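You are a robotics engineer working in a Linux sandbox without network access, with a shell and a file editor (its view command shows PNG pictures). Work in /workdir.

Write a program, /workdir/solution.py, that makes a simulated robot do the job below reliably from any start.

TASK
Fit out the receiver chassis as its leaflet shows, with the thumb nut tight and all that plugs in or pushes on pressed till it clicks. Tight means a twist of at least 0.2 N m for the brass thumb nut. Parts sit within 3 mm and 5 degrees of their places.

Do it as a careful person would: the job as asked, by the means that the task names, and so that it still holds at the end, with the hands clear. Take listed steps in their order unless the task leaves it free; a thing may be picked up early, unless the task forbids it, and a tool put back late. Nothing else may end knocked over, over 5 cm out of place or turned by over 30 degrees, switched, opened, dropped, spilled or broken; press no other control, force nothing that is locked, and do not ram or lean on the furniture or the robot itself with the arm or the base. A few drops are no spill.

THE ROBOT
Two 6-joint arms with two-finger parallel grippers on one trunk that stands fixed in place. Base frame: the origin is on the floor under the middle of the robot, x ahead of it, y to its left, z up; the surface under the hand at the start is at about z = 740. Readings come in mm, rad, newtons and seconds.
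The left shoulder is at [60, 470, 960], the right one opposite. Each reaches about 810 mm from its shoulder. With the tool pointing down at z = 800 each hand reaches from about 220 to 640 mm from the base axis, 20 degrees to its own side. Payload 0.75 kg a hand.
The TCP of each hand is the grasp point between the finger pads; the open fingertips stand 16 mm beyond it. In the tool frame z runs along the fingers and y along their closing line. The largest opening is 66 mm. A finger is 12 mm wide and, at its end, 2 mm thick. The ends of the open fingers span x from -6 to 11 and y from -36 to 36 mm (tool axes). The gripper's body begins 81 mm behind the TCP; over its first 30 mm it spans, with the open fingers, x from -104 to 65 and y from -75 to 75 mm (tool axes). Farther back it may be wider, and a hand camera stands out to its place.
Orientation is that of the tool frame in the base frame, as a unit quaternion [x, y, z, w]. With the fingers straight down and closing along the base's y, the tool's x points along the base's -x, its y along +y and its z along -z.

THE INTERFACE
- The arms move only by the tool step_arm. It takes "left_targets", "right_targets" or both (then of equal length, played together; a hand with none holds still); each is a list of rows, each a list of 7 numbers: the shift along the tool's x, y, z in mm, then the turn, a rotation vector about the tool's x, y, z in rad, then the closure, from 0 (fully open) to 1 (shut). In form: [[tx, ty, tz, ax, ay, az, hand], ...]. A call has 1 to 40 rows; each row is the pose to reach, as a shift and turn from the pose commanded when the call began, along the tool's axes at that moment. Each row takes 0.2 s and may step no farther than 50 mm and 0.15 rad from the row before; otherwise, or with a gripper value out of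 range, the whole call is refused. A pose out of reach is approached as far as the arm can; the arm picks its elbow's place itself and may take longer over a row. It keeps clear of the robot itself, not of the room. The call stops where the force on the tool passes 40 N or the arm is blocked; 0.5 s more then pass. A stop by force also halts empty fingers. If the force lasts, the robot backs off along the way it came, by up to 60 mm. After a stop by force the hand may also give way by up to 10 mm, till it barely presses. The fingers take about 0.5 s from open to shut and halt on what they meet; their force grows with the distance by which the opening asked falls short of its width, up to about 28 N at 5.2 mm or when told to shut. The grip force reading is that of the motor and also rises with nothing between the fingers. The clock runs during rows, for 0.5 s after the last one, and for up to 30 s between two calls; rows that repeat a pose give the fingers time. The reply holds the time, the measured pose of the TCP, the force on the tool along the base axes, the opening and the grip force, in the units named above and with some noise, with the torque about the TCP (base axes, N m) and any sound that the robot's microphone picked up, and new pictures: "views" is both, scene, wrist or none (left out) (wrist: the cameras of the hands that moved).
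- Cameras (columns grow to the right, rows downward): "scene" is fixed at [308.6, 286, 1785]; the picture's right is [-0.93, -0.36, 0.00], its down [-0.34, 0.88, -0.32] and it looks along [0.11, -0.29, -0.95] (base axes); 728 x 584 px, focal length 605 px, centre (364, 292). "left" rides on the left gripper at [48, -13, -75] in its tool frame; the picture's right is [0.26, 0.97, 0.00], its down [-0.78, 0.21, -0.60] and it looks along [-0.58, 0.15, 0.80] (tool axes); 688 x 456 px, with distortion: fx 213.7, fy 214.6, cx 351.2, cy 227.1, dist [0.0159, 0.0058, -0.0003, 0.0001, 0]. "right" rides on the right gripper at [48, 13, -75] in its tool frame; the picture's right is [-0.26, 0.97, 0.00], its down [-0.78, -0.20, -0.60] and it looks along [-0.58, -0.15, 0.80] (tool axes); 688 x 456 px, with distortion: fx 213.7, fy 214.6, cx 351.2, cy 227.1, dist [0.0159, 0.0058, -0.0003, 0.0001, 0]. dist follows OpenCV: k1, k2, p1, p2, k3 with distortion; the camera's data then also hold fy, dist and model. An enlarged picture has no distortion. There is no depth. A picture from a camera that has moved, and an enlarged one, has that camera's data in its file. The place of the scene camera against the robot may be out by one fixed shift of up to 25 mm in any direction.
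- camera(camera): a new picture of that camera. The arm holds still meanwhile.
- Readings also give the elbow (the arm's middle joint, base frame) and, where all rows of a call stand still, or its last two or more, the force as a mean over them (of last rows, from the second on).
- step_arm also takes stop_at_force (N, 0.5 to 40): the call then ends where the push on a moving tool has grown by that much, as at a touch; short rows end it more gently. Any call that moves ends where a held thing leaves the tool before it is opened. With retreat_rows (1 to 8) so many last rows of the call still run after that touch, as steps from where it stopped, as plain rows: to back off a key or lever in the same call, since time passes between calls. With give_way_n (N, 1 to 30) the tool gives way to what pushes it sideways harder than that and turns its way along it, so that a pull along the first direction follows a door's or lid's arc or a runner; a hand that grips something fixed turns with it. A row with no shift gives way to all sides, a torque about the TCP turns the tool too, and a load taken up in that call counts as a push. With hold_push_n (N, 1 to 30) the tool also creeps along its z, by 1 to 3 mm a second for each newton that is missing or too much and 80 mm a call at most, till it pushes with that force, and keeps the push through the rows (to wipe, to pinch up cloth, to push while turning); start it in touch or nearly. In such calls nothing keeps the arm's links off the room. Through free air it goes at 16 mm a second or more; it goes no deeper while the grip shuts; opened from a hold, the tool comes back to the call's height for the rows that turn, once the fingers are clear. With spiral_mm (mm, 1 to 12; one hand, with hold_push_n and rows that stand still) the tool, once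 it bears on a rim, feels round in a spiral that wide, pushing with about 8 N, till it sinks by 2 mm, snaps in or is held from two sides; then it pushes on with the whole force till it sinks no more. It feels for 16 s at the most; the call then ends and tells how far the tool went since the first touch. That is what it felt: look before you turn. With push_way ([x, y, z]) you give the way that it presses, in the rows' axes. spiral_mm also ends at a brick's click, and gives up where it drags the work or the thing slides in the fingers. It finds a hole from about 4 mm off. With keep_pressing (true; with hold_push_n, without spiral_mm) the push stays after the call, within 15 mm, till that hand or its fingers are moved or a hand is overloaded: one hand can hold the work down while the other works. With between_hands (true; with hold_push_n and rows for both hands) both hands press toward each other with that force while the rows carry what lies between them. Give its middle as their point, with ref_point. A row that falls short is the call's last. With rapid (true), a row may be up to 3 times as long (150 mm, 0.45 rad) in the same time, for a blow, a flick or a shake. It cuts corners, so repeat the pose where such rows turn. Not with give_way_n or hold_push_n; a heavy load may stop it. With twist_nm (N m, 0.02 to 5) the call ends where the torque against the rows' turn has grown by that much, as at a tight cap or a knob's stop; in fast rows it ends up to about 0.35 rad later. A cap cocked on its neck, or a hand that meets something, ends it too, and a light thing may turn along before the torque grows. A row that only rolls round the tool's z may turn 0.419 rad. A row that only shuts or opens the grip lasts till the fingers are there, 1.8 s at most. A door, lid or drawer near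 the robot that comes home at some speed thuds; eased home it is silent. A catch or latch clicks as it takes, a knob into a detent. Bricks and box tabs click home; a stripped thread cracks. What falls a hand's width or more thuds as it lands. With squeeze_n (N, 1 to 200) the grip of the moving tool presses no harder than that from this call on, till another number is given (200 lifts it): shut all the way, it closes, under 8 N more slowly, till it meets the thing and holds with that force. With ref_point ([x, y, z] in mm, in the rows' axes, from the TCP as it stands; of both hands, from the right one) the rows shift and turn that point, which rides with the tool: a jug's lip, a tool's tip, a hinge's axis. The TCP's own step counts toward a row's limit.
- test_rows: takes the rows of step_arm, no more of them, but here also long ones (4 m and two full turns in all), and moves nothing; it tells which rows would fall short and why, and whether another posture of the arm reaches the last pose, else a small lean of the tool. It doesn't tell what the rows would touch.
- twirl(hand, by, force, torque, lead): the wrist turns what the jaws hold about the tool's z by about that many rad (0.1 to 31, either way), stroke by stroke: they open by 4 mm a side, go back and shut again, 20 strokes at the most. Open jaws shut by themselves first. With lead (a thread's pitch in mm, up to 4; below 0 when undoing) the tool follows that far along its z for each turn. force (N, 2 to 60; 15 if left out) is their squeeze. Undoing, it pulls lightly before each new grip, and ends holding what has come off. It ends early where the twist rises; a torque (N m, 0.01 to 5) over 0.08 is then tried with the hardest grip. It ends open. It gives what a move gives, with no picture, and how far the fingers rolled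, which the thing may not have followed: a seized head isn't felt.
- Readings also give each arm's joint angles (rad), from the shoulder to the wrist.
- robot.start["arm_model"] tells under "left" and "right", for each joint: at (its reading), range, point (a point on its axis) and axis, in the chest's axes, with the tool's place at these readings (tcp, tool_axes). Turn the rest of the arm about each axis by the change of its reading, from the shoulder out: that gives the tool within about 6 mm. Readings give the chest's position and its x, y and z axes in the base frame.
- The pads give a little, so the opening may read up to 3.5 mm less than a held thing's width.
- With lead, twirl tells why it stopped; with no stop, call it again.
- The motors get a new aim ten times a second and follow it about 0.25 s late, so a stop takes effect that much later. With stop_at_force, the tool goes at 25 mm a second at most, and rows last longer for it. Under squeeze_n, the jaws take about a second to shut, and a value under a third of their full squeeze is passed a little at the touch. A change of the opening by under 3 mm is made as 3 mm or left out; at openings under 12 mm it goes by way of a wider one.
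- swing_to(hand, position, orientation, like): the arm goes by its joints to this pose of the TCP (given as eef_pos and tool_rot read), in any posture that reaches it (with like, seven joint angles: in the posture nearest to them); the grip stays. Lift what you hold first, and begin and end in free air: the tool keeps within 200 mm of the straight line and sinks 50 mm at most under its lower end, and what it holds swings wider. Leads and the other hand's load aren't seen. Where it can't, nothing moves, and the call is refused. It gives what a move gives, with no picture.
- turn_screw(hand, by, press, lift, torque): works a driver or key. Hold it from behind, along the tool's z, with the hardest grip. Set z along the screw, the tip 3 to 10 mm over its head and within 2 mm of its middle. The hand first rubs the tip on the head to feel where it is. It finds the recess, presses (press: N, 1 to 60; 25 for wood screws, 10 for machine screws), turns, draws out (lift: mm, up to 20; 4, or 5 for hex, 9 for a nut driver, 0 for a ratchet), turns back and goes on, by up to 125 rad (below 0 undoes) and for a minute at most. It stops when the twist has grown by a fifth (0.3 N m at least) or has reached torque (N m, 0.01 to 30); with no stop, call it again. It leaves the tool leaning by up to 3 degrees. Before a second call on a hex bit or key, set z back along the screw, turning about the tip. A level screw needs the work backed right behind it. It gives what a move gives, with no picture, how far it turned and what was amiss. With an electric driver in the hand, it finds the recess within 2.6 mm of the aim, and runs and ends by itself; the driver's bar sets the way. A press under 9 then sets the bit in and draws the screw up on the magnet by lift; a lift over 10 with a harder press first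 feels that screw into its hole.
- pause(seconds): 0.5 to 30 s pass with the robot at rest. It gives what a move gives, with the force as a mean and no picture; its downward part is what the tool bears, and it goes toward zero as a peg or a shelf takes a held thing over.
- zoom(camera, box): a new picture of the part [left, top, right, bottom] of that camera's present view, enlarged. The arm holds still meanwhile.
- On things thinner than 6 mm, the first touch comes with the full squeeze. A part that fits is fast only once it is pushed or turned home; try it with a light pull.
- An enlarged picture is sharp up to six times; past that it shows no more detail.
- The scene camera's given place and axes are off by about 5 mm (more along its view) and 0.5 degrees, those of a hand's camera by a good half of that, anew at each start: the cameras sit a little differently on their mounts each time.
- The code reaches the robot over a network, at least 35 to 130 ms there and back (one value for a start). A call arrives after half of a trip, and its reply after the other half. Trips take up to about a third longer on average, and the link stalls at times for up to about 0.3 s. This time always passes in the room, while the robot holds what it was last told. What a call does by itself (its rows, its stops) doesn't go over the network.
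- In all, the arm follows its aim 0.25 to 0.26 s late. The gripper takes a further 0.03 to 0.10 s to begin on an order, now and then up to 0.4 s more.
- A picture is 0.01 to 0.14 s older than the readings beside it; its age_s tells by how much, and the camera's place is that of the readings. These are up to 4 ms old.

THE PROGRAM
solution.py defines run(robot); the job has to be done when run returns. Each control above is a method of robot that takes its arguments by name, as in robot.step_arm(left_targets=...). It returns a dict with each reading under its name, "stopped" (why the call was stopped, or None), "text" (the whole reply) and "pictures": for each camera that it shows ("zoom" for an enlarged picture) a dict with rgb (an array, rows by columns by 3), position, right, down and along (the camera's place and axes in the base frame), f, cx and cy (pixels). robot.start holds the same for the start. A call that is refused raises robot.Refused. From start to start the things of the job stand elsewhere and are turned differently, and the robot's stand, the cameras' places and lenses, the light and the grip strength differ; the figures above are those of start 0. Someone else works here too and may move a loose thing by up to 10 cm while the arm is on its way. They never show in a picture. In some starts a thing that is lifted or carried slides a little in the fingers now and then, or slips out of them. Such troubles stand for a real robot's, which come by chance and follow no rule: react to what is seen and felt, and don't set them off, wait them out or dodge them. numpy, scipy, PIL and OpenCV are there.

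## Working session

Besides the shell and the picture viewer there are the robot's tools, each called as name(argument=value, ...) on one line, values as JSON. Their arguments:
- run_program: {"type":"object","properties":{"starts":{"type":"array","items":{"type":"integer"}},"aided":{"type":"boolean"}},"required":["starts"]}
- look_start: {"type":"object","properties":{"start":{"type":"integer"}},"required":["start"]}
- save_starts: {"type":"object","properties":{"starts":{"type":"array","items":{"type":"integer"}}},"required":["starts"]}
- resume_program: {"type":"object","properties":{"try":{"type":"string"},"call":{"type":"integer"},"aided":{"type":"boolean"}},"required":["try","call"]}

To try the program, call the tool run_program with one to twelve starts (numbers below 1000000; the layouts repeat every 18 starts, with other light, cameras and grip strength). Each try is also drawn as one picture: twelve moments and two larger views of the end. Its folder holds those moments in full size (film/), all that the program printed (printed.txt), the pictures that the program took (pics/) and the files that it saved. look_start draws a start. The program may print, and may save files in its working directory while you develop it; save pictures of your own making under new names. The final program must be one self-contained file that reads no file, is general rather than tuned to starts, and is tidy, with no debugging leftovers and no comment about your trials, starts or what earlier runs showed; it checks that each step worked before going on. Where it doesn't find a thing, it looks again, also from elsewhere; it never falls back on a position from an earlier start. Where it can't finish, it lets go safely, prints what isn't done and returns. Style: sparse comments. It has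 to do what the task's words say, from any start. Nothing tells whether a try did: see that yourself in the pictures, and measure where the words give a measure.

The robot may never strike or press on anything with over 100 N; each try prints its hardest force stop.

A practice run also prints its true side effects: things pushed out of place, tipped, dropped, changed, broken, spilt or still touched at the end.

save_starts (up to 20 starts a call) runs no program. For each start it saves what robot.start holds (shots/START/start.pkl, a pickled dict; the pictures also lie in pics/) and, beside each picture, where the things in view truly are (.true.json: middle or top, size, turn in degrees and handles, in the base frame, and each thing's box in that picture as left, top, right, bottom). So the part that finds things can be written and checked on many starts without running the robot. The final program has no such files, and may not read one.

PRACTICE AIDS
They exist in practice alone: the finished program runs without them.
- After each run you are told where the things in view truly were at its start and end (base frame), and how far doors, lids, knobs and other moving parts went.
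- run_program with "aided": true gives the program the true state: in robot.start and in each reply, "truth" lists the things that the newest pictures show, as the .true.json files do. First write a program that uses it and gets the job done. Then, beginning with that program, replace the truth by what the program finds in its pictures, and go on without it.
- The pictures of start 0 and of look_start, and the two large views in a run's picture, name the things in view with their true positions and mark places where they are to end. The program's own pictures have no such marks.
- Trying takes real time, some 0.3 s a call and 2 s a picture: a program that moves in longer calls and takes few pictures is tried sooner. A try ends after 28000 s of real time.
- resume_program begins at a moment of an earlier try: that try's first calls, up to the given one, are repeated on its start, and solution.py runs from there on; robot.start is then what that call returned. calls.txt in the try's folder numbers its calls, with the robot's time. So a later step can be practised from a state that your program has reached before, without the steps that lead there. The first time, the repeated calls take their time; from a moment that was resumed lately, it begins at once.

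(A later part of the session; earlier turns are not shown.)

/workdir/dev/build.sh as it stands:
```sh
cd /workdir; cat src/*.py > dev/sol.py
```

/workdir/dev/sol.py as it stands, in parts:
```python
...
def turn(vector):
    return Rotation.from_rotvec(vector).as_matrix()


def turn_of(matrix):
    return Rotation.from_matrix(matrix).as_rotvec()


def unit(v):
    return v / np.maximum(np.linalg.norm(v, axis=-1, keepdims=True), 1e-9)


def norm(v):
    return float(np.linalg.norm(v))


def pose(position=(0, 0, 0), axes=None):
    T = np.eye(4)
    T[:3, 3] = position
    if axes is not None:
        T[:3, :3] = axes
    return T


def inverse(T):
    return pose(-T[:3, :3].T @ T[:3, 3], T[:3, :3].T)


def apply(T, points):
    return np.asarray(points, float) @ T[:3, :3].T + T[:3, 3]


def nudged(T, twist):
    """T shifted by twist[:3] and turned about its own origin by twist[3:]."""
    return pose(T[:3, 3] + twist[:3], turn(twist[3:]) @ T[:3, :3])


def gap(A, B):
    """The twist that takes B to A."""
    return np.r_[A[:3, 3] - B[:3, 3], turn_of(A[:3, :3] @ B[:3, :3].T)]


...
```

View /workdir/pics/m.png

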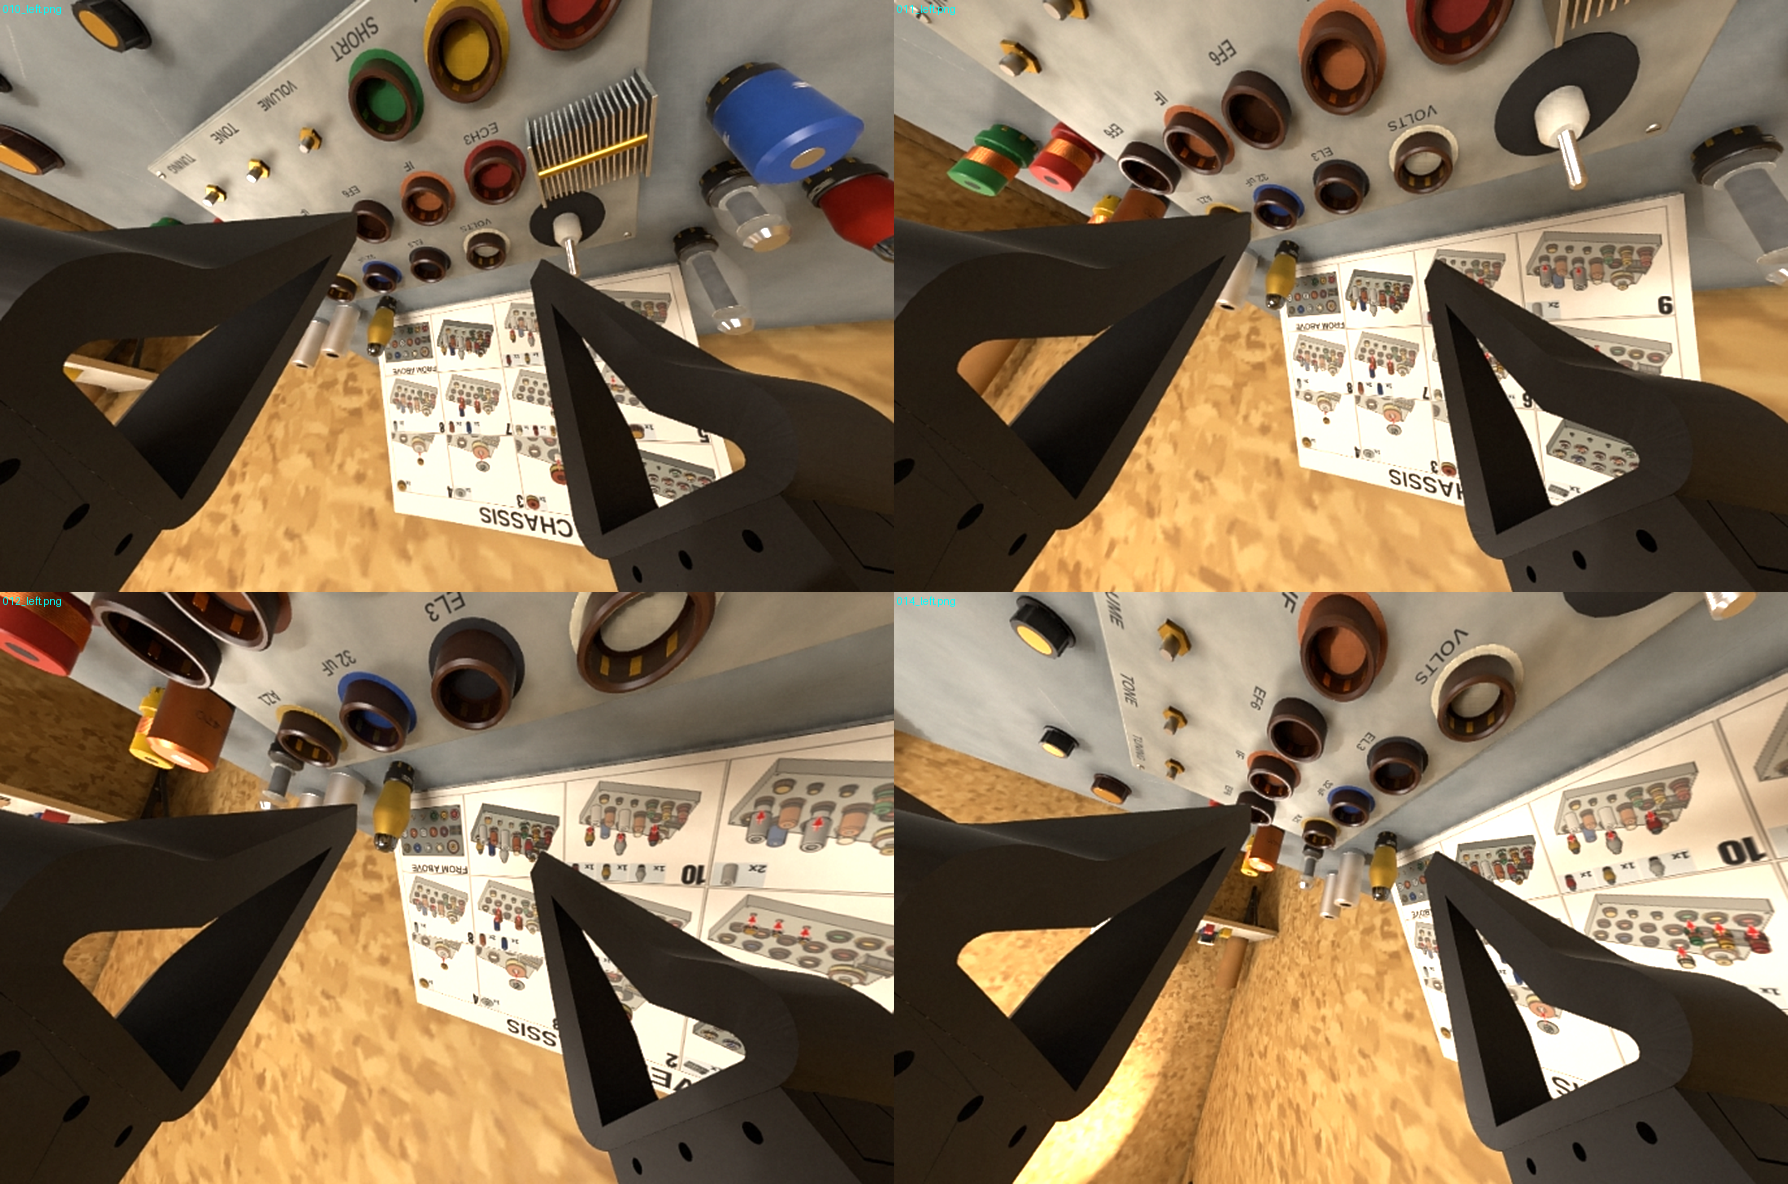

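```bash
cd /workdir && cat > src/f_chain.py <<'EOF'
# ---------------------------------------------------------------- arm geometry

JOINTS = [0, 1, 3, 4, 5, 6]


class Chain:
    """The six joints of one arm, from the robot's own description."""

    def __init__(self, start, side):
        model = start["arm_model"][side]
        chest = pose(start["chest position"], np.array(start["chest axes"], float).T)
        self.at, self.range = np.array(model["at"])[JOINTS], np.array(model["range"])[JOINTS]
        self.points = apply(chest, np.array(model["point"])[JOINTS])
        self.axes = unit(np.array(model["axis"], float)[JOINTS] @ chest[:3, :3].T)
        u, _, v = np.linalg.svd(np.array(model["tool_axes"], float).T)
        self.tool = chest @ pose(model["tcp"], u @ v)
        self.cross = np.array([np.cross(np.eye(3), axis) for axis in self.axes])
        self.shoulder = self.points[1]

    def links(self, q):
        """Tool pose, and the point and the axis of each joint."""
        angle = (q - self.at)[:, None, None]
        turns = np.eye(3) + np.sin(angle) * self.cross + (1 - np.cos(angle)) * (self.cross @ self.cross)
        R, p = np.eye(3), np.zeros(3)
        points, axes = np.empty((6, 3)), np.empty((6, 3))
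        for j in range(6):
            points[j], axes[j] = R @ self.points[j] + p, R @ self.axes[j]
            R = R @ turns[j]
            p = points[j] - R @ self.points[j]
        return pose(p, R) @ self.tool, points, axes

    def forward(self, q):
        return self.links(q)[0]

    def jacobian(self, q):
        T, points, axes = self.links(q)
        return T, np.vstack([np.cross(axes, T[:3, 3] - points).T, axes.T])

    def solve(self, target, q):
        """Joint angles near q that give the target, or None."""
        scale = np.array([1, 1, 1, 200, 200, 200.0])
        for _ in range(40):
            T, J = self.jacobian(q)
            miss, J = gap(target, T) * scale, J * scale[:, None]
            if norm(miss) < 0.02:
                return q
            step = np.linalg.solve(J.T @ J + (1 + norm(miss)) * np.eye(6), J.T @ miss)
            q = np.clip(q + step * min(1, 0.5 / max(norm(step), 1e-9)), *self.range.T)
        return None


EOF
sh dev/build.sh; cat > dev/k1.py <<'EOF'
import sys; sys.path.insert(0,'/workdir/dev')
from sol import *
import pickle
np.set_printoptions(precision=2,suppress=True,linewidth=200)
s=pickle.load(open('/workdir/shots/0/start.pkl','rb'))
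L=pickle.load(open('/workdir/runs/004_start0/log.pkl','rb'))
C=Chain(s,'left')
for e in L:
    if e['side']!='left': continue
    r=e['r']; q=np.array(r['left_joint angles'])[JOINTS]
    T=pose(r['left_eef_pos'],Rotation.from_quat(r['left_tool_rot']).as_matrix())
    F,J=C.jacobian(q)
    q2=C.solve(T,q)
    qc=C.solve(pose(e['cp'],e['cR']),q)
    tau=J.T@np.r_[np.array(r['left_ft_force'])/1000,r['left_moment']]
    print(gap(T,F)[:3].round(1),'dq',((qc-q2)*1000).round(0),'tau',tau)
print(r['left_eef_pos'],r['left_tool_rot'],r['left_joint angles'],r['left_ft_force'],r['left_moment'])
EOF
python3 dev/k1.py
```

```text
[ 0.6 -0.2  0.1] dq [ 16.  -4. -27. -24.   9.  13.] tau [0.11 0.24 1.15 0.09 0.54 0.04]
[0.4 0.2 0.1] dq [  2.  10.  -9.  -5.  -3. -10.] tau [-0.01  0.39  1.64 -0.    1.18  0.03]
[ 0.4  0.3 -0.2] dq [  5.   2.  19.  -9. -19.   3.] tau [-0.28 -0.09 -0.25 -0.14 -0.12 -0.08]
[-0.2 -0.4  0.3] dq [ -5.   2.   2.  -5. -20.  -4.] tau [ 0.33  1.    2.2   0.02  1.57 -0.01]
[-0.1 -0.5  0.6] dq [  4.  15. -28. -11.   0.   9.] tau [-0.22 -0.    1.26 -0.04  0.94 -0.  ]
[ 0.2  0.1 -0.2] dq [  6. -23. -10.  -7.   3.   4.] tau [ 0.01  1.52  0.51  0.09 -0.17 -0.04]
[ 0.1 -0.2 -0.2] dq [-4. -1.  4.  2. -7. -8.] tau [ 0.33  1.08  2.12 -0.22  1.39  0.03]
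[ 0.   0.2 -0. ] dq [ 5.  1.  3. -9. -5.  9.] tau [-0.63  1.2   2.38 -0.2   1.66 -0.02]
[0.4 0.1 0.1] dq [ 4.  1.  4. -8. -8.  6.] tau [-0.24  1.22  2.56 -0.07  1.84  0.  ]
[0.4 0.  0.2] dq [ 3.  4. -1. -8. -5.  6.] tau [0.23 0.79 1.78 0.1  1.31 0.01]
[ 0.3  0.1 -0.2] dq [ 1.  7. -7. -8. -3.  5.] tau [0.27 1.15 2.49 0.12 1.81 0.03]
[ 0.5 -0.4  0.5] dq [-0.  1.  2. -7. -7.  3.] tau [0.25 0.77 2.06 0.05 1.58 0.  ]
[ 0.6 -0.4  0.6] dq [-1.  5. -3. -7. -4.  2.] tau [0.33 1.47 2.71 0.13 1.88 0.01]
[ 0.4 -0.2 -0.1] dq [-4.  6. -8. -4.  1. -3.] tau [-0.14  0.78  2.09 -0.02  1.62  0.03]
[ 0.2 -0.  -0.2] dq [-1.  0.  2. -4. -4. -0.] tau [-0.09 -0.21  0.67 -0.11  0.75 -0.04]
[ 0.3 -0.  -0.1] dq [ 2. -5.  9. -6. -3.  3.] tau [ 0.19 -0.51 -1.11  0.09 -0.79 -0.02]
[ 0.3 -0.  -0.1] dq [  5. -14.  11.  -8.  -4.   8.] tau [ 0.25 -0.7  -1.76  0.1  -1.32 -0.02]
[-0.2  0.3 -0.1] dq [  7. -20.  15.  -8.  -7.   8.] tau [ 0.17 -0.75 -2.09  0.03 -1.62 -0.06]
[0.2 0.2 0.2] dq [  7. -25.  16.  -8.  -8.   8.] tau [ 0.59 -0.66 -2.41  0.23 -1.92 -0.02]
[0.4 0.2 0.7] dq [  8. -24.  13.  -7.  -5.   9.] tau [-0.27 -0.53 -2.26 -0.09 -1.84 -0.05]
[ 0.8  0.1 -0.2] dq [  7. -26.  16.  -8.  -8.   8.] tau [ 0.16 -0.24 -2.16  0.08 -1.86  0.  ]
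[-0.2 -0.4  0. ] dq [  7. -26.  18.  -8. -10.   8.] tau [-0.28 -0.29 -2.22 -0.09 -1.87 -0.05]
[ 0.1 -0.7  0.5] dq [  7. -25.  12.  -7.  -4.   8.] tau [ 0.23 -0.68 -2.24  0.09 -1.76 -0.03]
[-0.  -0.7 -0.4] dq [  6. -25.   6.  -5.   2.   6.] tau [-0.55  0.3  -0.97 -0.15 -1.06 -0.01]
[-0.1 -0.8  0. ] dq [  6. -22.   5.  -6.   3.   7.] tau [ 0.2  -0.44 -2.11  0.08 -1.77 -0.01]
[-0.4 -0.5  0.3] dq [  6. -21.  -3.  -6.   5.   7.] tau [ 0.4   0.49 -0.83  0.12 -1.02 -0.02]
[ 0.5 -0.  -0.6] dq [  5. -22.  -4.  -5.   2.   5.] tau [-0.79  0.9  -0.11 -0.26 -0.57 -0.06]
[ 0.5 -0.  -0.5] dq [  5. -22.  -7.  -6.  -0.   5.] tau [ 0.44  1.55  0.68  0.13 -0.13 -0.07]
[ 0.3  0.1 -0.4] dq [  6. -22. -10.  -7.   1.   6.] tau [-0.12  1.64  0.81 -0.04 -0.05 -0.04]
[ 0.1  0.3 -0.6] dq [  5. -23.  -3.  -5.  -1.   5.] tau [ 0.09  1.07  0.86  0.06  0.25 -0.01]
[ 0.1  0.2 -0.1] dq [  3. -26.  12.  -6.  -6.   4.] tau [-0.07 -0.12 -1.61 -0.   -1.43  0.  ]
[ 0.   0.2 -0.9] dq [  0. -24.  11.  -6.  -3.   1.] tau [ 0.47  0.39 -1.32  0.14 -1.41  0.02]
[ 0.1  0.1 -0.2] dq [ -3. -25.  11.  -4.  -3.  -3.] tau [ 0.09 -0.52 -2.08  0.07 -1.64  0.05]
[ 0.2  0.5 -1. ] dq [ -4. -24.  12.  -6.  -6.  -1.] tau [-0.25 -0.55 -2.27 -0.04 -1.78  0.02]
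[-0.  -0.2 -0.3] dq [ -5. -24.  12.  -5.  -4.  -3.] tau [ 0.6  -1.12 -2.69  0.2  -1.9   0.04]
[ 0.4 -0.2  0.6] dq [ -5. -26.  17.  -5.  -7.   0.] tau [ 0.12 -0.26 -2.31  0.06 -1.96  0.05]
[-0.  -0.3  0.3] dq [ -5. -23.   9.  -3.  -1.  -1.] tau [-0.33 -0.48 -2.33 -0.11 -1.83  0.03]
[ 0.1 -0.3  0.1] dq [ -6. -23.  11.  -2.  -3.  -3.] tau [ 0.11 -0.12 -1.83  0.04 -1.53  0.03]
[467.6, 72.7, 886.4] [0.383, 0.921, -0.032, 0.073] [0.77, 0.728, 0.0, 1.047, 0.007, 1.21, -0.019] [5.8, -6.0, -0.7] [0.08, 0.06, 0.03]
```

```bash
cd /workdir && cat > dev/xb.py <<'EOF'

# ---- experiment helpers
import pickle, time
LOG=[]
def aim(az, tilt, roll=0):
    a, t = np.radians([az, tilt])
    z = np.array([np.sin(t)*np.cos(a), np.sin(t)*np.sin(a), -np.cos(t)])
    y = np.array([-np.sin(a), np.cos(a), 0])
    return np.column_stack([np.cross(y, z), y, z])@turn([0,0,np.radians(roll)])
class XArm:
    def __init__(s, robot, side):
        s.robot, s.side = robot, side
        s.chain=Chain(robot.start,side); s.take(robot.start); s.cmd=s.T.copy(); s.g=0; s.tag=''
    def take(s, r):
        s.r=r; s.T=pose(r[s.side+'_eef_pos'],Rotation.from_quat(r[s.side+'_tool_rot']).as_matrix()); s.q=np.array(r[s.side+'_joint angles'])[JOINTS]
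        return r
    def log(s,what,**kw):
        LOG.append(dict(side=s.side,what=what,tag=s.tag,cmd=s.cmd.copy(),g=s.g,r=s.r,**kw))
    def swing(s,T,like=None):
        kw={} if like is None else dict(like=[float(v) for v in np.insert(like,2,0)])
        s.take(s.robot.swing_to(hand=s.side,position=[float(v) for v in T[:3,3]],orientation=[float(v) for v in Rotation.from_matrix(T[:3,:3]).as_quat()],**kw))
        s.cmd=T.copy(); s.log('swing'); return s.r
    def play(s,poses,g=None,**kw):
        if g is not None: s.g=g
        rows=[]
        for T in poses:
            D=inverse(s.cmd)@T; rows.append([*map(float,D[:3,3]),*map(float,turn_of(D[:3,:3])),float(s.g)])
        s.take(s.robot.step_arm(**{s.side+'_targets':rows},**kw)); s.cmd=poses[-1].copy(); s.log('play',poses=poses,kw=kw); return s.r
    def go(s,T,g=None,step=30,rstep=.1,hold=0,**kw):
        d=gap(T,s.cmd); n=int(max(1,np.ceil(norm(d[:3])/step),np.ceil(norm(d[3:])/rstep)))
        return s.play([nudged(s.cmd,d*k/n) for k in range(1,n+1)]+[T]*hold,g,**kw)
    def pause(s,t):
        s.take(s.robot.pause(seconds=t)); s.log('pause')
def dump():
    pickle.dump(LOG,open('log.pkl','wb'))
EOF
cat > dev/x.sh <<'EOF'
cd /workdir; cat src/[a-g]*.py dev/xb.py dev/$1.py > solution.py; python3 -c "import ast;ast.parse(open('solution.py').read())"
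EOF
cat > dev/e3.py <<'EOF'
def run(robot):
    L,R=XArm(robot,'left'),XArm(robot,'right')
    rng=np.random.default_rng(0)
    t0=time.time()
    R.go(pose([280,-480,1080],aim(0,0)))
    print(R.swing(pose([130,-720,1060],aim(-75,0)))['text'][:400])
    L.tag='swing'
    for p,az,t in (([450,150,950],-40,20),([560,60,900],-40,35),([560,60,900],-40,35),([560,60,905],-40,35)):
        L.swing(pose(p,aim(az,t))); print(gap(L.T,L.cmd).round(3),L.r['t'],round(time.time()-t0,1))
    L.pause(5); print(gap(L.T,L.cmd).round(3))
    q0=L.chain.solve(L.cmd,L.q); q=q0.copy()
    L.tag='ramp'
    for d in [3]*16+[-3]*28+[3]*12:
        q=q+d*1e-3*np.array([1,-1,1,1,1,1]); L.play([L.chain.forward(q)])
    L.tag='rand'
    for k in range(50):
        q=q0+rng.uniform(-1,1,6)*[.03,.045,.04,.03,.03,.03]; L.play([L.chain.forward(q)]*(1+k%2*3))
        if k%10==9: L.pause(3)
    print(round(time.time()-t0,1),L.r['t'])
    L.tag='pulse'
    for k in range(50):
        d=rng.uniform(-1,1,6)*[.03,.05,.04,.03,.03,.03]; L.play([L.chain.forward(q0+d),L.chain.forward(q0)])
    print(round(time.time()-t0,1),L.r['t'])
    dump()
EOF
sh dev/x.sh e3
```

```text
(no output)
```

run_program(starts=[0])

```text
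start 0: the program crashed; ended at 65 s after 70 calls; force stops 0; side effects: none; picture: runs/008_start0/film.png
truly, at the start (base frame, mm): ring transformer middle [380.0, 247.0, 754.0], turned -77.0 degrees; clamping plate middle [361.0, 328.0, 746.0], turned -119.0 degrees; brass thumb nut middle [405.0, 131.0, 747.0], turned -73.0 degrees; small black knob middle [395.0, -87.0, 749.0], turned -129.0 degrees; small black knob middle [368.0, -219.0, 749.0], turned -116.0 degrees; brown tuning knob middle [398.0, -280.0, 749.0], turned -107.0 degrees; cream voltage plug middle [450.0, 277.0, 758.0], turned -56.0 degrees; red coil middle [518.0, -191.0, 769.0], turned -52.0 degrees; yellow coil middle [577.0, -276.0, 769.0], turned -33.0 degrees; green coil middle [496.0, -270.0, 769.0], turned 38.0 degrees; copper coil can middle [577.0, -201.0, 775.0], turned 66.0 degrees; copper coil can middle [587.0, 350.0, 775.0], turned 85.0 degrees; big blue capacitor middle [577.0, 241.0, 778.0], turned 127.0 degrees; short clear tube middle [642.0, 248.0, 778.0], turned 168.0 degrees; short clear tube middle [644.0, -218.0, 778.0], turned -155.0 degrees; silver screening can middle [704.0, -206.0, 781.0], turned -94.0 degrees
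truly, at the end (base frame, mm): ring transformer middle [380.0, 247.0, 754.0], turned -77.0 degrees; clamping plate middle [361.0, 328.0, 746.0], turned -119.0 degrees; brass thumb nut middle [405.0, 131.0, 747.0], turned -73.0 degrees; small black knob middle [395.0, -87.0, 749.0], turned -129.0 degrees; small black knob middle [368.0, -219.0, 749.0], turned -116.0 degrees; brown tuning knob middle [398.0, -280.0, 749.0], turned -107.0 degrees; cream voltage plug middle [450.0, 277.0, 758.0], turned -56.0 degrees; red coil middle [518.0, -191.0, 769.0], turned -52.0 degrees; yellow coil middle [577.0, -276.0, 769.0], turned -33.0 degrees; green coil middle [496.0, -270.0, 769.0], turned 38.0 degrees; copper coil can middle [577.0, -201.0, 775.0], turned 66.0 degrees; copper coil can middle [587.0, 350.0, 775.0], turned 85.0 degrees; big blue capacitor middle [577.0, 241.0, 778.0], turned 127.0 degrees; short clear tube middle [642.0, 248.0, 778.0], turned 168.0 degrees; short clear tube middle [644.0, -218.0, 778.0], turned -155.0 degrees; silver screening can middle [704.0, -206.0, 781.0], turned -94.0 degrees
t: 5.1
left_eef_pos: [342.0, 87.7, 1003.4]
left_tool_rot: [0.002, 1.0, 0.009, -0.007]
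left_ft_force: [0.4, 0.1, -0.5]
left_moment: [-0.04, -0.01, 0.02]
left_opening: 66.1
left_grasp_force: 0.1
left_joint angles: [0.935, 0.431, 0.0, 1.155, 0.002, 1.578, 0.93]
left_elbow: [166.9, 325.9, 1208.1]
right_eef_pos: [130.2, -715.7, 1054.0]
right_tool_rot: [0.605, 0.796, 0.007, -0.01]
right_ft_force: [-0.5,
[-2.60e+00 -2.00e-01 -1.68e+01  2.60e-02  3.40e-02  2.00e-03] 6.6 2.8
[-7.80e+00  2.20e+00 -1.48e+01  2.60e-02  3.30e-02 -4.00e-03] 7.9 3.3
[-7.20e+00  1.80e+00 -1.47e+01  2.40e-02  3.20e-02 -5.00e-03] 8.6 3.6
[-7.40e+00  2.00e+00 -1.92e+01  2.60e-02  3.30e-02 -4.00e-03] 9.4 3.9
[-6.20e+00  1.60e+00 -1.82e+01  2.60e-02  3.10e-02 -4.00e-03]
Traceback (most recent call last):
  File "solution.py", line 703, in run
    q=q0+rng.uniform(-1,1,6)*[.03,.045,.04,.03,.03,.03]; L.play([L.chain.forward(q)]*(1+k%2*3))
                                                         ~~~~~~^^^^^^^^^^^^^^^^^^^^^^^^^^^^^^^^
  File "solution.py", line 679, in play
    s.take(s.robot.step_arm(**{s.side+'_targets':rows},**kw)); s.cmd=poses[-1].copy(); s.log('play',poses=poses,kw=kw); return s.r
           ~~~~~~~~~~~~~~~~^^^^^^^^^^^^^^^^^^^^^^^^^^^^^^^^^
Refused: row 1 steps farther than a row can; nothing moved
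```

```bash
cd /workdir && python3 - <<'EOF'
s=open('dev/e3.py').read()
s=s.replace("[.03,.045,.04,.03,.03,.03]; L.play([L.chain.forward(q)]*(1+k%2*3))","[.02,.03,.03,.025,.025,.025]; L.go(L.chain.forward(q),step=48,rstep=.14,hold=k%2*3)")
s=s.replace("[.03,.05,.04,.03,.03,.03]","[.025,.04,.035,.03,.03,.03]")
s=s.replace("    L.tag='pulse'\n","    L.go(L.chain.forward(q0)); L.tag='pulse'\n")
s=s.replace("print(R.swing(pose([130,-720,1060],aim(-75,0)))['text'][:400])","R.swing(pose([130,-720,1060],aim(-75,0)))")
s=s.replace("def run(robot):","def main(robot):")
open('dev/e3.py','w').write(s)
open('dev/xb.py','a').write('''def run(robot):
    np.set_printoptions(precision=3,suppress=True,linewidth=200)
    try: main(robot)
    finally: dump()
''')
EOF
sh dev/x.sh e3
```

```text
(no output)
```

run_program(starts=[0])

```text
start 0: the program ran to its end; ended at 181 s after 169 calls; force stops 0; side effects: none; picture: runs/009_start0/film.png
truly, at the start (base frame, mm): ring transformer middle [380.0, 247.0, 754.0], turned -77.0 degrees; clamping plate middle [361.0, 328.0, 746.0], turned -119.0 degrees; brass thumb nut middle [405.0, 131.0, 747.0], turned -73.0 degrees; small black knob middle [395.0, -87.0, 749.0], turned -129.0 degrees; small black knob middle [368.0, -219.0, 749.0], turned -116.0 degrees; brown tuning knob middle [398.0, -280.0, 749.0], turned -107.0 degrees; cream voltage plug middle [450.0, 277.0, 758.0], turned -56.0 degrees; red coil middle [518.0, -191.0, 769.0], turned -52.0 degrees; yellow coil middle [577.0, -276.0, 769.0], turned -33.0 degrees; green coil middle [496.0, -270.0, 769.0], turned 38.0 degrees; copper coil can middle [577.0, -201.0, 775.0], turned 66.0 degrees; copper coil can middle [587.0, 350.0, 775.0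], turned 85.0 degrees; big blue capacitor middle [577.0, 241.0, 778.0], turned 127.0 degrees; short clear tube middle [642.0, 248.0, 778.0], turned 168.0 degrees; short clear tube middle [644.0, -218.0, 778.0], turned -155.0 degrees; silver screening can middle [704.0, -206.0, 781.0], turned -94.0 degrees
truly, at the end (base frame, mm): ring transformer middle [380.0, 247.0, 754.0], turned -77.0 degrees; clamping plate middle [361.0, 328.0, 746.0], turned -119.0 degrees; brass thumb nut middle [405.0, 131.0, 747.0], turned -73.0 degrees; small black knob middle [395.0, -87.0, 749.0], turned -129.0 degrees; small black knob middle [368.0, -219.0, 749.0], turned -116.0 degrees; brown tuning knob middle [398.0, -280.0, 749.0], turned -107.0 degrees; cream voltage plug middle [450.0, 277.0, 758.0], turned -56.0 degrees; red coil middle [518.0, -191.0, 769.0], turned -52.0 degrees; yellow coil middle [577.0, -276.0, 769.0], turned -33.0 degrees; green coil middle [496.0, -270.0, 769.0], turned 38.0 degrees; copper coil can middle [577.0, -201.0, 775.0], turned 66.0 degrees; copper coil can middle [587.0, 350.0, 775.0], turned 85.0 degrees; big blue capacitor middle [577.0, 241.0, 778.0], turned 127.0 degrees; short clear tube middle [642.0, 248.0, 778.0], turned 168.0 degrees; short clear tube middle [644.0, -218.0, 778.0], turned -155.0 degrees; silver screening can middle [704.0, -206.0, 781.0], turned -94.0 degrees
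[ -2.3    -0.4   -16.6     0.022   0.034   0.001] 6.9 3.0
[ -7.5     2.2   -14.6     0.021   0.031  -0.003] 8.2 3.5
[ -6.8     1.5   -14.      0.02    0.029  -0.003] 8.9 3.9
[ -6.7     1.4   -17.9     0.021   0.031  -0.003] 9.7 4.2
[ -5.9     1.6   -17.3     0.021   0.031  -0.003]
59.1 130.7
82.4 180.6
```

```bash
cd /workdir && python3 -c "import matplotlib; print(matplotlib.__version__)"; cat > dev/k2.py <<'EOF'
import sys; sys.path.insert(0,'/workdir/dev')
from sol import *
import pickle
np.set_printoptions(precision=1,suppress=True,linewidth=200)
s=pickle.load(open('/workdir/shots/0/start.pkl','rb'))
L=pickle.load(open('/workdir/runs/009_start0/log.pkl','rb'))
C=Chain(s,'left')
prev=None
for e in L:
    if e['side']!='left': continue
    r=e['r']; q=np.array(r['left_joint angles'])[JOINTS]
    qc=C.solve(e['cmd'],q)
    if prev is not None and e['tag'] in sys.argv[1:]:
        f=lambda v:' '.join('%4.0f'%x for x in v*1000)
        print(e['what'][:2],len(e.get('poses',[])),'dc',f((C.solve(e['poses'][0],q) if e['tag']=='pulse' else qc)-prev[1]),'| dq',f(q-prev[0]),'| c-q',f(qc-q),np.array(r['left_ft_force']))
    prev=q,qc
EOF
python3 dev/k2.py swing ramp
```

```text
sw 0 dc   -1  409 -435    7 -236   -6 | dq    1  384 -413    7 -234   -7 | c-q   -5   -8  -19   -3  -10   -1 [-5.6  4.3  0. ]
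sw 0 dc   -0    0   -0    0    0   -0 | dq   -1    2   -2    0   -1    0 | c-q   -4  -10  -17   -3   -9   -1 [-6.5  4.6  0.4]
sw 0 dc   -0   -5   -7   -0   13    0 | dq    0    0   -5    0    7   -2 | c-q   -4  -15  -20   -3   -4    1 [-5.7  3.4 -0.2]
pa 0 dc   -0    0   -0    0    0   -0 | dq    0    2   -4    1    1    0 | c-q   -4  -17  -16   -4   -5    1 [-3.1  2.7  0.3]
pl 1 dc    3   -3    3    3    3    3 | dq    0    0    0    0    0    0 | c-q   -1  -20  -13   -1   -2    4 [ 0.1  0.3 -0.7]
pl 1 dc    3   -3    3    3    3    3 | dq    0    0    0   -1    6    4 | c-q    2  -23  -10    3   -5    3 [ 0.6  0.  -0.1]
pl 1 dc    3   -3    3    3    3    3 | dq    0   -2    0    7    3    2 | c-q    5  -24   -7   -1   -5    4 [ 2.1 -0.6  0.3]
pl 1 dc    3   -3    3    3    3    3 | dq    3    0    0    0    0    1 | c-q    5  -27   -4    2   -2    6 [ 3.2 -2.2  0.1]
pl 1 dc    3   -3    3    3    3    3 | dq    2    0    9    5   -2    2 | c-q    6  -30  -10   -0    3    7 [ 3.8 -3.7 -1.7]
pl 1 dc    3   -3    3    3    3    3 | dq    2    0    2    2    4    2 | c-q    7  -33   -9    1    2    8 [ 5.7 -4.1 -0.4]
pl 1 dc    3   -3    3    3    3    3 | dq    5    0    0    1    9    5 | c-q    5  -36   -6    3   -4    6 [ 2.6 -2.8 -0.9]
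pl 1 dc    3   -3    3    3    3    3 | dq    2   -5    5    2    0    5 | c-q    6  -34   -8    4   -1    4 [ 7.2 -6.1 -1.9]
pl 1 dc    3   -3    3    3    3    3 | dq    1   -2    3    7    0    2 | c-q    8  -35   -8   -0    2    5 [ 6.3 -5.2 -2.2]
pl 1 dc    3   -3    3    3    3    3 | dq    4   -4    7    0    0    3 | c-q    7  -34  -12    3    5    5 [ 6.5 -4.7 -0.8]
pl 1 dc    3   -3    3    3    3    3 | dq    3   -1    2    2    7    7 | c-q    7  -36  -11    4    1    1 [ 6.  -5.2 -0.3]
pl 1 dc    3   -3    3    3    3    3 | dq    4   -4    2    3    3    0 | c-q    6  -35  -10    4    1    4 [ 3.7 -3.6 -1.8]
pl 1 dc    3   -3    3    3    3    3 | dq    5   -2    0    0    5    7 | c-q    4  -36   -7    7   -1    0 [ 6.7 -5.5 -1.5]
pl 1 dc    3   -3    3    3    3    3 | dq    0   -5    3    9    0    0 | c-q    7  -34   -7    1    2    3 [ 6.5 -5.4 -0.6]
pl 1 dc    3   -3    3    3    3    3 | dq    5   -3    7    0    0    4 | c-q    5  -34  -11    4    5    2 [ 5.9 -5.4 -0.7]
pl 1 dc    3   -3    3    3    3    3 | dq    2    0    0    2   11    2 | c-q    6  -37   -8    5   -3    3 [ 3.8 -3.2 -1.3]
pl 1 dc   -3    3   -3   -3   -3   -3 | dq    0   -2    0    3    0    0 | c-q    3  -32  -11   -1   -6    0 [ 1.3 -0.7 -1.6]
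pl 1 dc   -3    3   -3   -3   -3   -3 | dq    0    0    0   -3    0    0 | c-q    0  -29  -14   -1   -9   -3 [ 0.5  0.  -1.6]
pl 1 dc   -3    3   -3   -3   -3   -3 | dq    0    0    0    0   -2    0 | c-q   -3  -26  -17   -4  -10   -6 [-1.8  2.2 -0.7]
pl 1 dc   -3    3   -3   -3   -3   -3 | dq   -2    0    0   -7   -9   -2 | c-q   -4  -23  -20   -0   -4   -7 [-1.4  1.7 -0.3]
pl 1 dc   -3    3   -3   -3   -3   -3 | dq   -3    0   -7    0    2   -5 | c-q   -4  -20  -16   -3   -9   -5 [-4.1  3.5 -1.3]
pl 1 dc   -3    3   -3   -3   -3   -3 | dq    0    0   -5   -5    0   -2 | c-q   -7  -17  -14   -1  -12   -6 [-4.7  3.  -1. ]
pl 1 dc   -3    3   -3   -3   -3   -3 | dq   -7    0   -2    0   -3   -9 | c-q   -3  -14  -15   -4  -12    0 [-5.2  3.9 -0.2]
pl 1 dc   -3    3   -3   -3   -3   -3 | dq   -4    0   -1    0   -6   -3 | c-q   -2  -11  -17   -7   -9    0 [-4.6  3.9  0.5]
pl 1 dc   -3    3   -3   -3   -3   -3 | dq    0    0   -2   -7    0   -2 | c-q   -5   -8  -18   -3  -12   -1 [-6.1  5.2  0.3]
pl 1 dc   -3    3   -3   -3   -3   -3 | dq   -5    3   -2    0  -15   -7 | c-q   -3   -8  -19   -6    0    3 [-2.4  1.7  1.3]
pl 1 dc   -3    3   -3   -3   -3   -3 | dq   -3    4   -2    1    0   -7 | c-q   -3   -9  -20  -10   -3    7 [-5.2  3.9  0.5]
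pl 1 dc   -3    3   -3   -3   -3   -3 | dq    0    2   -1  -19   -2    5 | c-q   -6   -8  -22    6   -4   -1 [-5.5  5.1  0.7]
pl 1 dc   -3    3   -3   -3   -3   -3 | dq   -4    3   -4    0    0    2 | c-q   -5   -8  -21    3   -7   -6 [-5.6  4.7 -0.5]
pl 1 dc   -3    3   -3   -3   -3   -3 | dq   -2    9  -14   -5    2   -2 | c-q   -6  -14  -10    5  -12   -7 [-7.   5.4 -0.1]
pl 1 dc   -3    3   -3   -3   -3   -3 | dq   -3    3   -5    0    0   -5 | c-q   -6  -14   -8    2  -15   -5 [-5.4  4.4  0.6]
pl 1 dc   -3    3   -3   -3   -3   -3 | dq   -4    2    0    2  -20   -7 | c-q   -5  -13  -11   -3    2   -1 [ 1.3 -1.4  2.3]
pl 1 dc   -3    3   -3   -3   -3   -3 | dq   -3    0    0   -6    0   -3 | c-q   -5  -10  -14   -0   -1   -1 [-3.3  2.9 -0.2]
pl 1 dc   -3    3   -3   -3   -3   -3 | dq   -2    4   -2   -3    2    0 | c-q   -6  -11  -15   -0   -6   -4 [-4.4  3.8  0.9]
pl 1 dc   -3    3   -3   -3   -3   -3 | dq   -3    5   -7    3    2   -7 | c-q   -6  -13  -11   -6  -11    0 [-6.4  4.6  0.1]
pl 1 dc   -3    3   -3   -3   -3   -3 | dq   -4    0   -1   -5   -5    0 | c-q   -5  -10  -13   -4   -9   -3 [-3.   2.6  0.3]
pl 1 dc   -3    3   -3   -3   -3   -3 | dq   -3    3    0   -2   -6   -6 | c-q   -5  -10  -16   -5   -6    0 [-5.2  3.4  0.5]
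pl 1 dc   -3    3   -3   -3   -3   -3 | dq   -4    4    0   -1   -3   -5 | c-q   -4  -11  -19   -7   -6    2 [-5.6  3.8  0.5]
pl 1 dc   -3    3   -3   -3   -3   -3 | dq   -3    1   -4   -4   -2   -3 | c-q   -4   -9  -18   -6   -7    2 [-5.5  4.3  0.1]
pl 1 dc   -3    3   -3   -3   -3   -3 | dq    0    2   -3   -3    0   -4 | c-q   -7   -8  -18   -6  -10    3 [-5.3  3.5  0.4]
pl 1 dc   -3    3   -3   -3   -3   -3 | dq   -2    2   -2  -12   -3    2 | c-q   -8   -7  -19    3  -10   -2 [-5.   4.5 -0.3]
pl 1 dc   -3    3   -3   -3   -3   -3 | dq   -7    7   -7   -2   -6    0 | c-q   -4  -11  -15    2   -7   -5 [-2.8  2.6  0.3]
pl 1 dc   -3    3   -3   -3   -3   -3 | dq   -4    2   -2    3    2   -9 | c-q   -3  -10  -16   -4  -12    1 [-6.   3.8  0.1]
pl 1 dc   -3    3   -3   -3   -3   -3 | dq   -1    3   -5   -3    0   -2 | c-q   -5  -10  -14   -4  -15    0 [-6.3  4.2  1. ]
pl 1 dc    3   -3    3    3    3    3 | dq    0    0    0   -4   -3    0 | c-q   -2  -13  -11    3   -9    3 [-1.4  0.3  0.1]
pl 1 dc    3   -3    3    3    3    3 | dq    0    0    0    6    1    0 | c-q    1  -16   -8   -0   -7    6 [-1.8  1.7 -0.3]
pl 1 dc    3   -3    3    3    3    3 | dq    0    0    0    3    4    0 | c-q    4  -19   -5   -0   -8    9 [-2.6  1.6 -0.1]
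pl 1 dc    3   -3    3    3    3    3 | dq    1    0    2   -2    0    6 | c-q    6  -22   -4    5   -5    6 [ 2.6 -1.2 -0.3]
pl 1 dc    3   -3    3    3    3    3 | dq    4    0   10    4   -5    5 | c-q    5  -25  -11    4    3    4 [ 4.1 -3.   0. ]
pl 1 dc    3   -3    3    3    3    3 | dq    3    0    0    5    1    3 | c-q    5  -28   -8    2    5    4 [ 4.9 -2.8 -0.5]
pl 1 dc    3   -3    3    3    3    3 | dq    4    0    2    0   16    7 | c-q    4  -31   -7    5   -8    0 [ 0.8  0.2 -1.4]
pl 1 dc    3   -3    3    3    3    3 | dq    5    0    0   -3    0    7 | c-q    2  -34   -4   11   -5   -4 [ 3.  -1.6 -1.9]
pl 1 dc    3   -3    3    3    3    3 | dq    0    0    5   13   -2    0 | c-q    5  -37   -6    1    0   -1 [ 5.8 -4.6 -0.7]
pl 1 dc    3   -3    3    3    3    3 | dq    2   -3    5    2    2    0 | c-q    6  -37   -8    2    1    2 [ 5.3 -4.1 -0.6]
pl 1 dc    3   -3    3    3    3    3 | dq    7   -4    2   -2    5    6 | c-q    2  -36   -7    7   -1   -1 [ 5.7 -3.9 -1.7]
pl 1 dc    3   -3    3    3    3    3 | dq    2   -3    5   -1    2    8 | c-q    3  -36   -9   11    0   -6 [ 6.8 -4.9 -1.4]Traceback (most recent call last):
  File "<string>", line 1, in <module>
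    import matplotlib; print(matplotlib.__version__)
    ^^^^^^^^^^^^^^^^^
ModuleNotFoundError: No module named 'matplotlib'
```

```bash
cd /workdir && python3 dev/k2.py rand | cut -c1-110; python3 dev/k2.py pulse | cut -c1-110 | head -36
```

```text
pl 1 dc    5  -14  -28  -24   16   21 | dq    1  -16  -12   -9   14   11 | c-q    8  -34  -24   -5    2    4 [
pl 4 dc   -1   28   30   46    0  -46 | dq    2    5    4   37    5  -33 | c-q    5  -12    2    4   -3   -9 [
pl 1 dc   10  -42   11  -38    2   27 | dq    7   -8   10  -28    2   12 | c-q    8  -45    3   -6   -2    6 [
pl 4 dc  -22   23  -42   -3  -10    5 | dq  -14    0  -30   -9   -2    5 | c-q   -1  -22   -9    1  -10    7 [
pl 1 dc   13   -2   58   43    1    0 | dq    4    0   53   40   -7    5 | c-q    8  -24   -4    4   -2    2 [
pl 4 dc    3    0  -52  -13   -8  -17 | dq    1    0  -33   -3  -10  -17 | c-q   10  -24  -22   -6   -0    2 [
pl 1 dc   -8   30   48  -18    2    1 | dq    0   13   34  -18    0   -5 | c-q    2   -7   -9   -7    2    7 [
pl 4 dc    4  -33  -33   27  -17   15 | dq    0   -1  -26   23  -18   14 | c-q    6  -39  -15   -3    3    8 [
pl 1 dc  -20   30   24  -33   32  -28 | dq  -12    0   21  -30   28  -18 | c-q   -2   -9  -12   -6    7   -2 [
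pl 4 dc   10  -41  -20   28  -32   -0 | dq    0  -18   -3   19  -26    0 | c-q    8  -32  -30    3    1   -2 [
pa 0 dc    0    0   -0    0    0   -0 | dq    0   -1   -2    0    0    0 | c-q    8  -31  -28    3    1   -2 [
pl 1 dc    3    3  -22  -11    3   31 | dq    2    0  -21   -1    7   18 | c-q    8  -28  -28   -6   -3   11 [
pl 4 dc   -8   45   16  -24   17   13 | dq    0   19    5  -28    9   19 | c-q    0   -3  -17   -2    5    5 [
pl 1 dc   10    1    8   16   -0    3 | dq    3    5    5   10    2    3 | c-q    7   -7  -14    4    2    5 [
pl 4 dc   20  -30   15    4   -5  -10 | dq   27   -2    9    5    0   -1 | c-q    0  -35   -7    2   -2   -5 [
pl 1 dc  -21   16   -3   22  -21   -3 | dq  -20    0    0   28  -16  -13 | c-q   -1  -18  -10   -4   -7    6 [
pl 4 dc   21   14  -42   -3   43   11 | dq   18    4  -28  -10   33   16 | c-q    1   -8  -24    3    3    1 [
pl 1 dc  -31    0   53   -2  -25  -36 | dq  -26    1   33    0  -17  -28 | c-q   -4   -9   -4    1   -5   -7 [
pl 4 dc   26   -3  -37  -14   -2   35 | dq   24    0  -12  -19   -6   33 | c-q   -2  -12  -30    5   -0   -5 [
pl 1 dc  -30  -11   21  -26   14  -46 | dq  -31    0   -3  -12   18  -50 | c-q   -1  -23   -6   -8   -5   -1 [
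pl 4 dc   29  -13   19    2    6    3 | dq   26    0   19   -9    2    0 | c-q    2  -37   -6    3   -0    2 [
pa 0 dc   -0    0   -0    0    0   -0 | dq    0   -1    0    0    0    0 | c-q    2  -36   -6    3   -0    2 [
pl 1 dc  -17   -5    2   25  -29    9 | dq  -11    0    0   22  -21    8 | c-q   -4  -41   -4    6   -9    2 [
pl 4 dc   22  -12  -50  -14   16   16 | dq   14  -16  -33  -10   10   16 | c-q    4  -37  -21    2   -2    2 [
pl 1 dc   -3   20   10    6   12    4 | dq    0    0    0    5   12    4 | c-q    1  -17  -11    3   -3    2 [
pl 4 dc    6  -11   16    9    2  -24 | dq    4    0   14    5   -3  -16 | c-q    3  -28   -9    7    2   -7 [
pl 1 dc  -22   32  -31   11  -22   34 | dq  -14   10  -11   16  -16   19 | c-q   -5   -6  -29    3   -4    9 [
pl 4 dc  -16  -33    2   -9   -7   -6 | dq  -16   -6   -1   -7  -14    5 | c-q   -5  -32  -26    1    3   -3 [
pl 1 dc   37  -14   47  -30    5  -14 | dq   35   -9   27  -31    4   -7 | c-q   -3  -38   -6    3    4   -9 [
pl 4 dc  -18   51   -5   12   -6   22 | dq  -16   21    4    9    5    9 | c-q   -5   -8  -15    6   -6    3 [
pl 1 dc   16  -28  -26   34    2  -34 | dq    9    0  -11   29   -5  -19 | c-q    2  -36  -30   11    1  -12 [
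pl 4 dc   -0   18   19   -2   31   28 | dq    2    0   -1   -2   29   28 | c-q   -1  -18  -10   11    3  -11 [
pa 0 dc   -0   -0    0   -0   -0    0 | dq    0    0    1   -1    0    0 | c-q   -1  -18  -11   12    3  -11 [
pl 1 dc   -1  -34  -32  -14  -11  -29 | dq    0   -9  -26   -4    0  -28 | c-q   -1  -43  -16    2   -8  -12 [
pl 4 dc  -19   40   25   -5  -26   18 | dq  -16    3   23   -2  -36    2 | c-q   -4   -6  -14   -1    2    4 [
pl 1 dc    5  -49   25   -0   -9   12 | dq    0  -19   16   -1   -2   12 | c-q    1  -36   -5    0   -5    4 [
pl 4 dc   18   30  -40  -19   33  -29 | dq   16    0  -21  -16   31  -23 | c-q    3   -6  -23   -3   -3   -2 [
pl 1 dc  -16    1   39   -6   -9   27 | dq   -5    6   15   -7   -3   18 | c-q   -8  -11    0   -2   -9    7 [
pl 4 dc  -16  -13  -54   33  -21  -17 | dq  -18    0  -20   23  -32    1 | c-q   -6  -24  -34    8    3  -11 [
pl 1 dc   28    5   51    2   41  -13 | dq   23    0   19    7   44  -14 | c-q   -1  -19   -2    3    0  -10 [
pl 4 dc  -32  -24   -3   -7  -21    2 | dq  -28   -4    3  -11  -10    0 | c-q   -5  -39   -7    7  -11   -9 [
pl 1 dc   24   15   -9   -9    1   31 | dq   16    0    0   -3  -11   20 | c-q    3  -24  -17    2    1    3 [
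pl 4 dc  -23   16  -31   17   -1   10 | dq  -14    0  -26   12    5   10 | c-q   -6   -9  -22    7   -5    3 [
pa 0 dc   -0    0   -0    0    0   -0 | dq   -2    0   -3    0    0    2 | c-q   -4   -9  -19    7   -5    1 [
pl 1 dc    4   23   36  -16   16  -19 | dq    2   21   19   -7   14  -16 | c-q   -2   -7   -2   -2   -3   -3 [
pl 4 dc   19   -3  -44   18  -22  -14 | dq   19    0  -19    5  -17   -7 | c-q   -3  -10  -27   10   -7  -10 [
pl 1 dc   14   -8   25  -21   25  -12 | dq    9    0    8   -5   16  -17 | c-q    2  -17   -9   -5    1   -4 [
pl 4 dc  -11    0   19   -5   -4    7 | dq   -4    0   18   -9    1    1 | c-q   -5  -17   -9   -1   -4    1 [
pl 1 dc  -14  -22  -15  -10  -19  -11 | dq  -14   -5    0  -14  -17    0 | c-q   -5  -34  -24    2   -6  -10 [
pl 4 dc   15   26  -24   30   21   49 | dq    7   -2  -23   21   14   42 | c-q    3   -6  -25   11    0   -3 [
pl 1 dc    4  -26   50   14  -16  -11 | dq    2    0   31   18  -14   -5 | c-q    5  -32   -6    6   -1   -9 [
pl 4 dc    3    3   -7  -14  -10    1 | dq    3   -2    0   -7  -11   -7 | c-q    5  -27  -13   -0   -1   -1 [
pl 1 dc  -14  -23  -28  -31    9  -17 | dq   -3  -14  -15  -23    7  -17 | c-q   -6  -36  -26   -9    1   -1 [
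pl 4 dc   -6   30  -16   43   10   20 | dq   -4    4  -19   24    9   17 | c-q   -8  -10  -23   10    3    1 [
pa 0 dc   -0    0   -0    0    0   -0 | dq   -1    0   -4    2    0    0 | c-q   -7  -10  -19    8    3    1 [
pl 1 dc    3   -5   23  -22   -9  -16 | dq    0    0    4  -12    0   -5 | c-q   -4  -15   -1   -1   -7  -10 [
pl 2 dc   20    7  -32   13    4   20 | dq    5    0   -4   -2    0    0 | c-q   -9  -15    3    1   -7  -10 [
pl 2 dc    2   25   35   -9  -20   -6 | dq   -2   10   26   -2   -7  -11 | c-q   -7  -25  -23    3    0    1 [
pl 2 dc   13   -5    6  -22   14  -13 | dq    0    0   -9  -10   12    2 | c-q   -7  -25  -14   13  -12   -1 [
pl 2 dc  -15   29    5   -1   24  -25 | dq  -12    2    0   10   -3   -3 | c-q    5  -27  -14    3   -9    2 [
pl 2 dc   10  -14  -23   10   -8  -10 | dq    9    0   -8    4  -11    0 | c-q   -4  -27   -6   -1    2    2 [
pl 2 dc   22  -24    1  -29  -20   23 | dq    3   -3    3  -11   -1   12 | c-q   -7  -24   -9   10    3  -10 [
pl 2 dc   14    5  -19    3  -29   13 | dq   -2    0   11    7   -4   -4 | c-q   -5  -24  -20    3    7   -6 [
pl 2 dc   11   12    8  -26  -15    4 | dq    0    0    0    4    2  -10 | c-q   -5  -24  -20   -1    5    4 [
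pl 2 dc   -5   39   30  -21    5   12 | dq   -1   10    3   -5    9    9 | c-q   -4  -34  -23    4   -4   -5 [
pl 2 dc  -18  -15   15   24   -9  -16 | dq  -11   -9    0   10   -6   -9 | c-q    7  -25  -23   -6    2    4 [
pl 2 dc   16    7   -2  -15  -26  -29 | dq   14   -1   -7   -9    0    0 | c-q   -7  -24  -16    3    2    4 [
pl 2 dc    4  -25   33  -24   -3   -6 | dq    0   -4    9    0    0    5 | c-q   -7  -20  -25    3    2   -1 [
pl 2 dc  -13   20   10   14  -25   -9 | dq  -10    2  -11    6    9   -3 | c-q    3  -22  -14   -3   -7    2 [
pl 2 dc    1   -6  -32  -18   27  -20 | dq    0    0   -5   -7   -9   -4 | c-q    3  -22   -9    4    2    6 [
pl 2 dc   18   26   -8   -2   19   11 | dq    8    5   -1    0   14   11 | c-q   -5  -27   -8    4  -12   -5 [
pl 2 dc   17   21   13   25   19  -19 | dq    0    2   -2    1    2   -6 | c-q   -5  -29   -6    3  -14    1 [
pl 2 dc   12  -33   -5   -6  -18   26 | dq    0   -7   -2    0   -2    6 | c-q   -5  -22   -4    3  -12   -5 [
pl 2 dc  -20  -40  -12   29  -14   20 | dq  -12   -7    0    9   -8   -4 | c-q    7  -15   -4   -6   -4   -1 [
pl 2 dc  -16    7   32   13   29    4 | dq    2    0    9   -3   10    2 | c-q    5  -15  -13   -3  -14   -3 [
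pl 2 dc   24   27   19   23    8   -9 | dq   12   17   -2    1   -9   -5 | c-q   -7  -32  -11   -4   -5    2 [
pl 2 dc    1  -22   19  -20    5    2 | dq   -2   -5    2   -8    0    1 | c-q   -5  -27  -13    4   -5    1 [
pl 2 dc    9   21  -27    7   -5    7 | dq    0    0   -7    1   -5    7 | c-q   -5  -27   -6    3    0   -6 [
pl 2 dc   10    7   16    1   -2  -13 | dq    0    0    7   -1    5   -5 | c-q   -5  -27  -13    4   -5   -1 [
pl 2 dc  -14   16   14  -18   28   10 | dq   -7    0   -2   -7    7    5 | c-q    2  -27  -11   11  -12   -6 [
pl 2 dc    2   27   -1   -1  -15  -21 | dq    0    2    0    7   -8  -10 | c-q    2  -29  -11    4   -4    4 [
pl 2 dc   11   28   12   -8    5    4 | dq    4    0    0    7    5    3 | c-q   -2  -29  -11   -3   -9    1 [
pl 2 dc   22   -9  -23   23   24  -27 | dq    3    0   -9    1   -2   -3 | c-q   -5  -29   -2   -4   -7    4 [
pl 2 dc  -15   11   20    6  -19  -23 | dq   -8    0    4   -8   -2    3 | c-q    3  -29   -6    4   -5    1 [
pl 2 dc    0   25  -20  -25    3  -18 | dq    1    1   -7   -6    6   -3 | c-q    2  -30    1   10  -11    4 [
pl 2 dc  -22   22   22   -6  -12  -13 | dq   -1    0   12    2   -2    7 | c-q    3  -30  -11    8   -9   -3 [
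pl 2 dc   -7    6    2   -9    8   11 | dq    0    0   -2    4    0    5 | c-q    3  -30   -9    4   -9   -8 [
pl 2 dc    3   -9    9    6  -10  -12 | dq    1    0    0    5   -4  -12 | c-q    2  -30   -9   -1   -5    4 [
pl 2 dc    2    9    8   -7    4   29 | dq    0    0    0   -2    4   12 | c-q    2  -30   -9    1   -9   -8 [
pl 2 dc   -4   27  -29   23   27  -14 | dq    0    0  -10   -2    5   -5 | c-q    2  -30    1    3  -14   -3 [
pl 2 dc  -24   -1  -22   28   24   28 | dq   -3    0    9    6  -12    3 | c-q    5  -30   -8   -3   -2   -6 [
pl 2 dc    5    1   23    9  -15   26 | dq    3    0   10    0   -2   -1 | c-q    2  -30  -18   -3    0   -5 [
```

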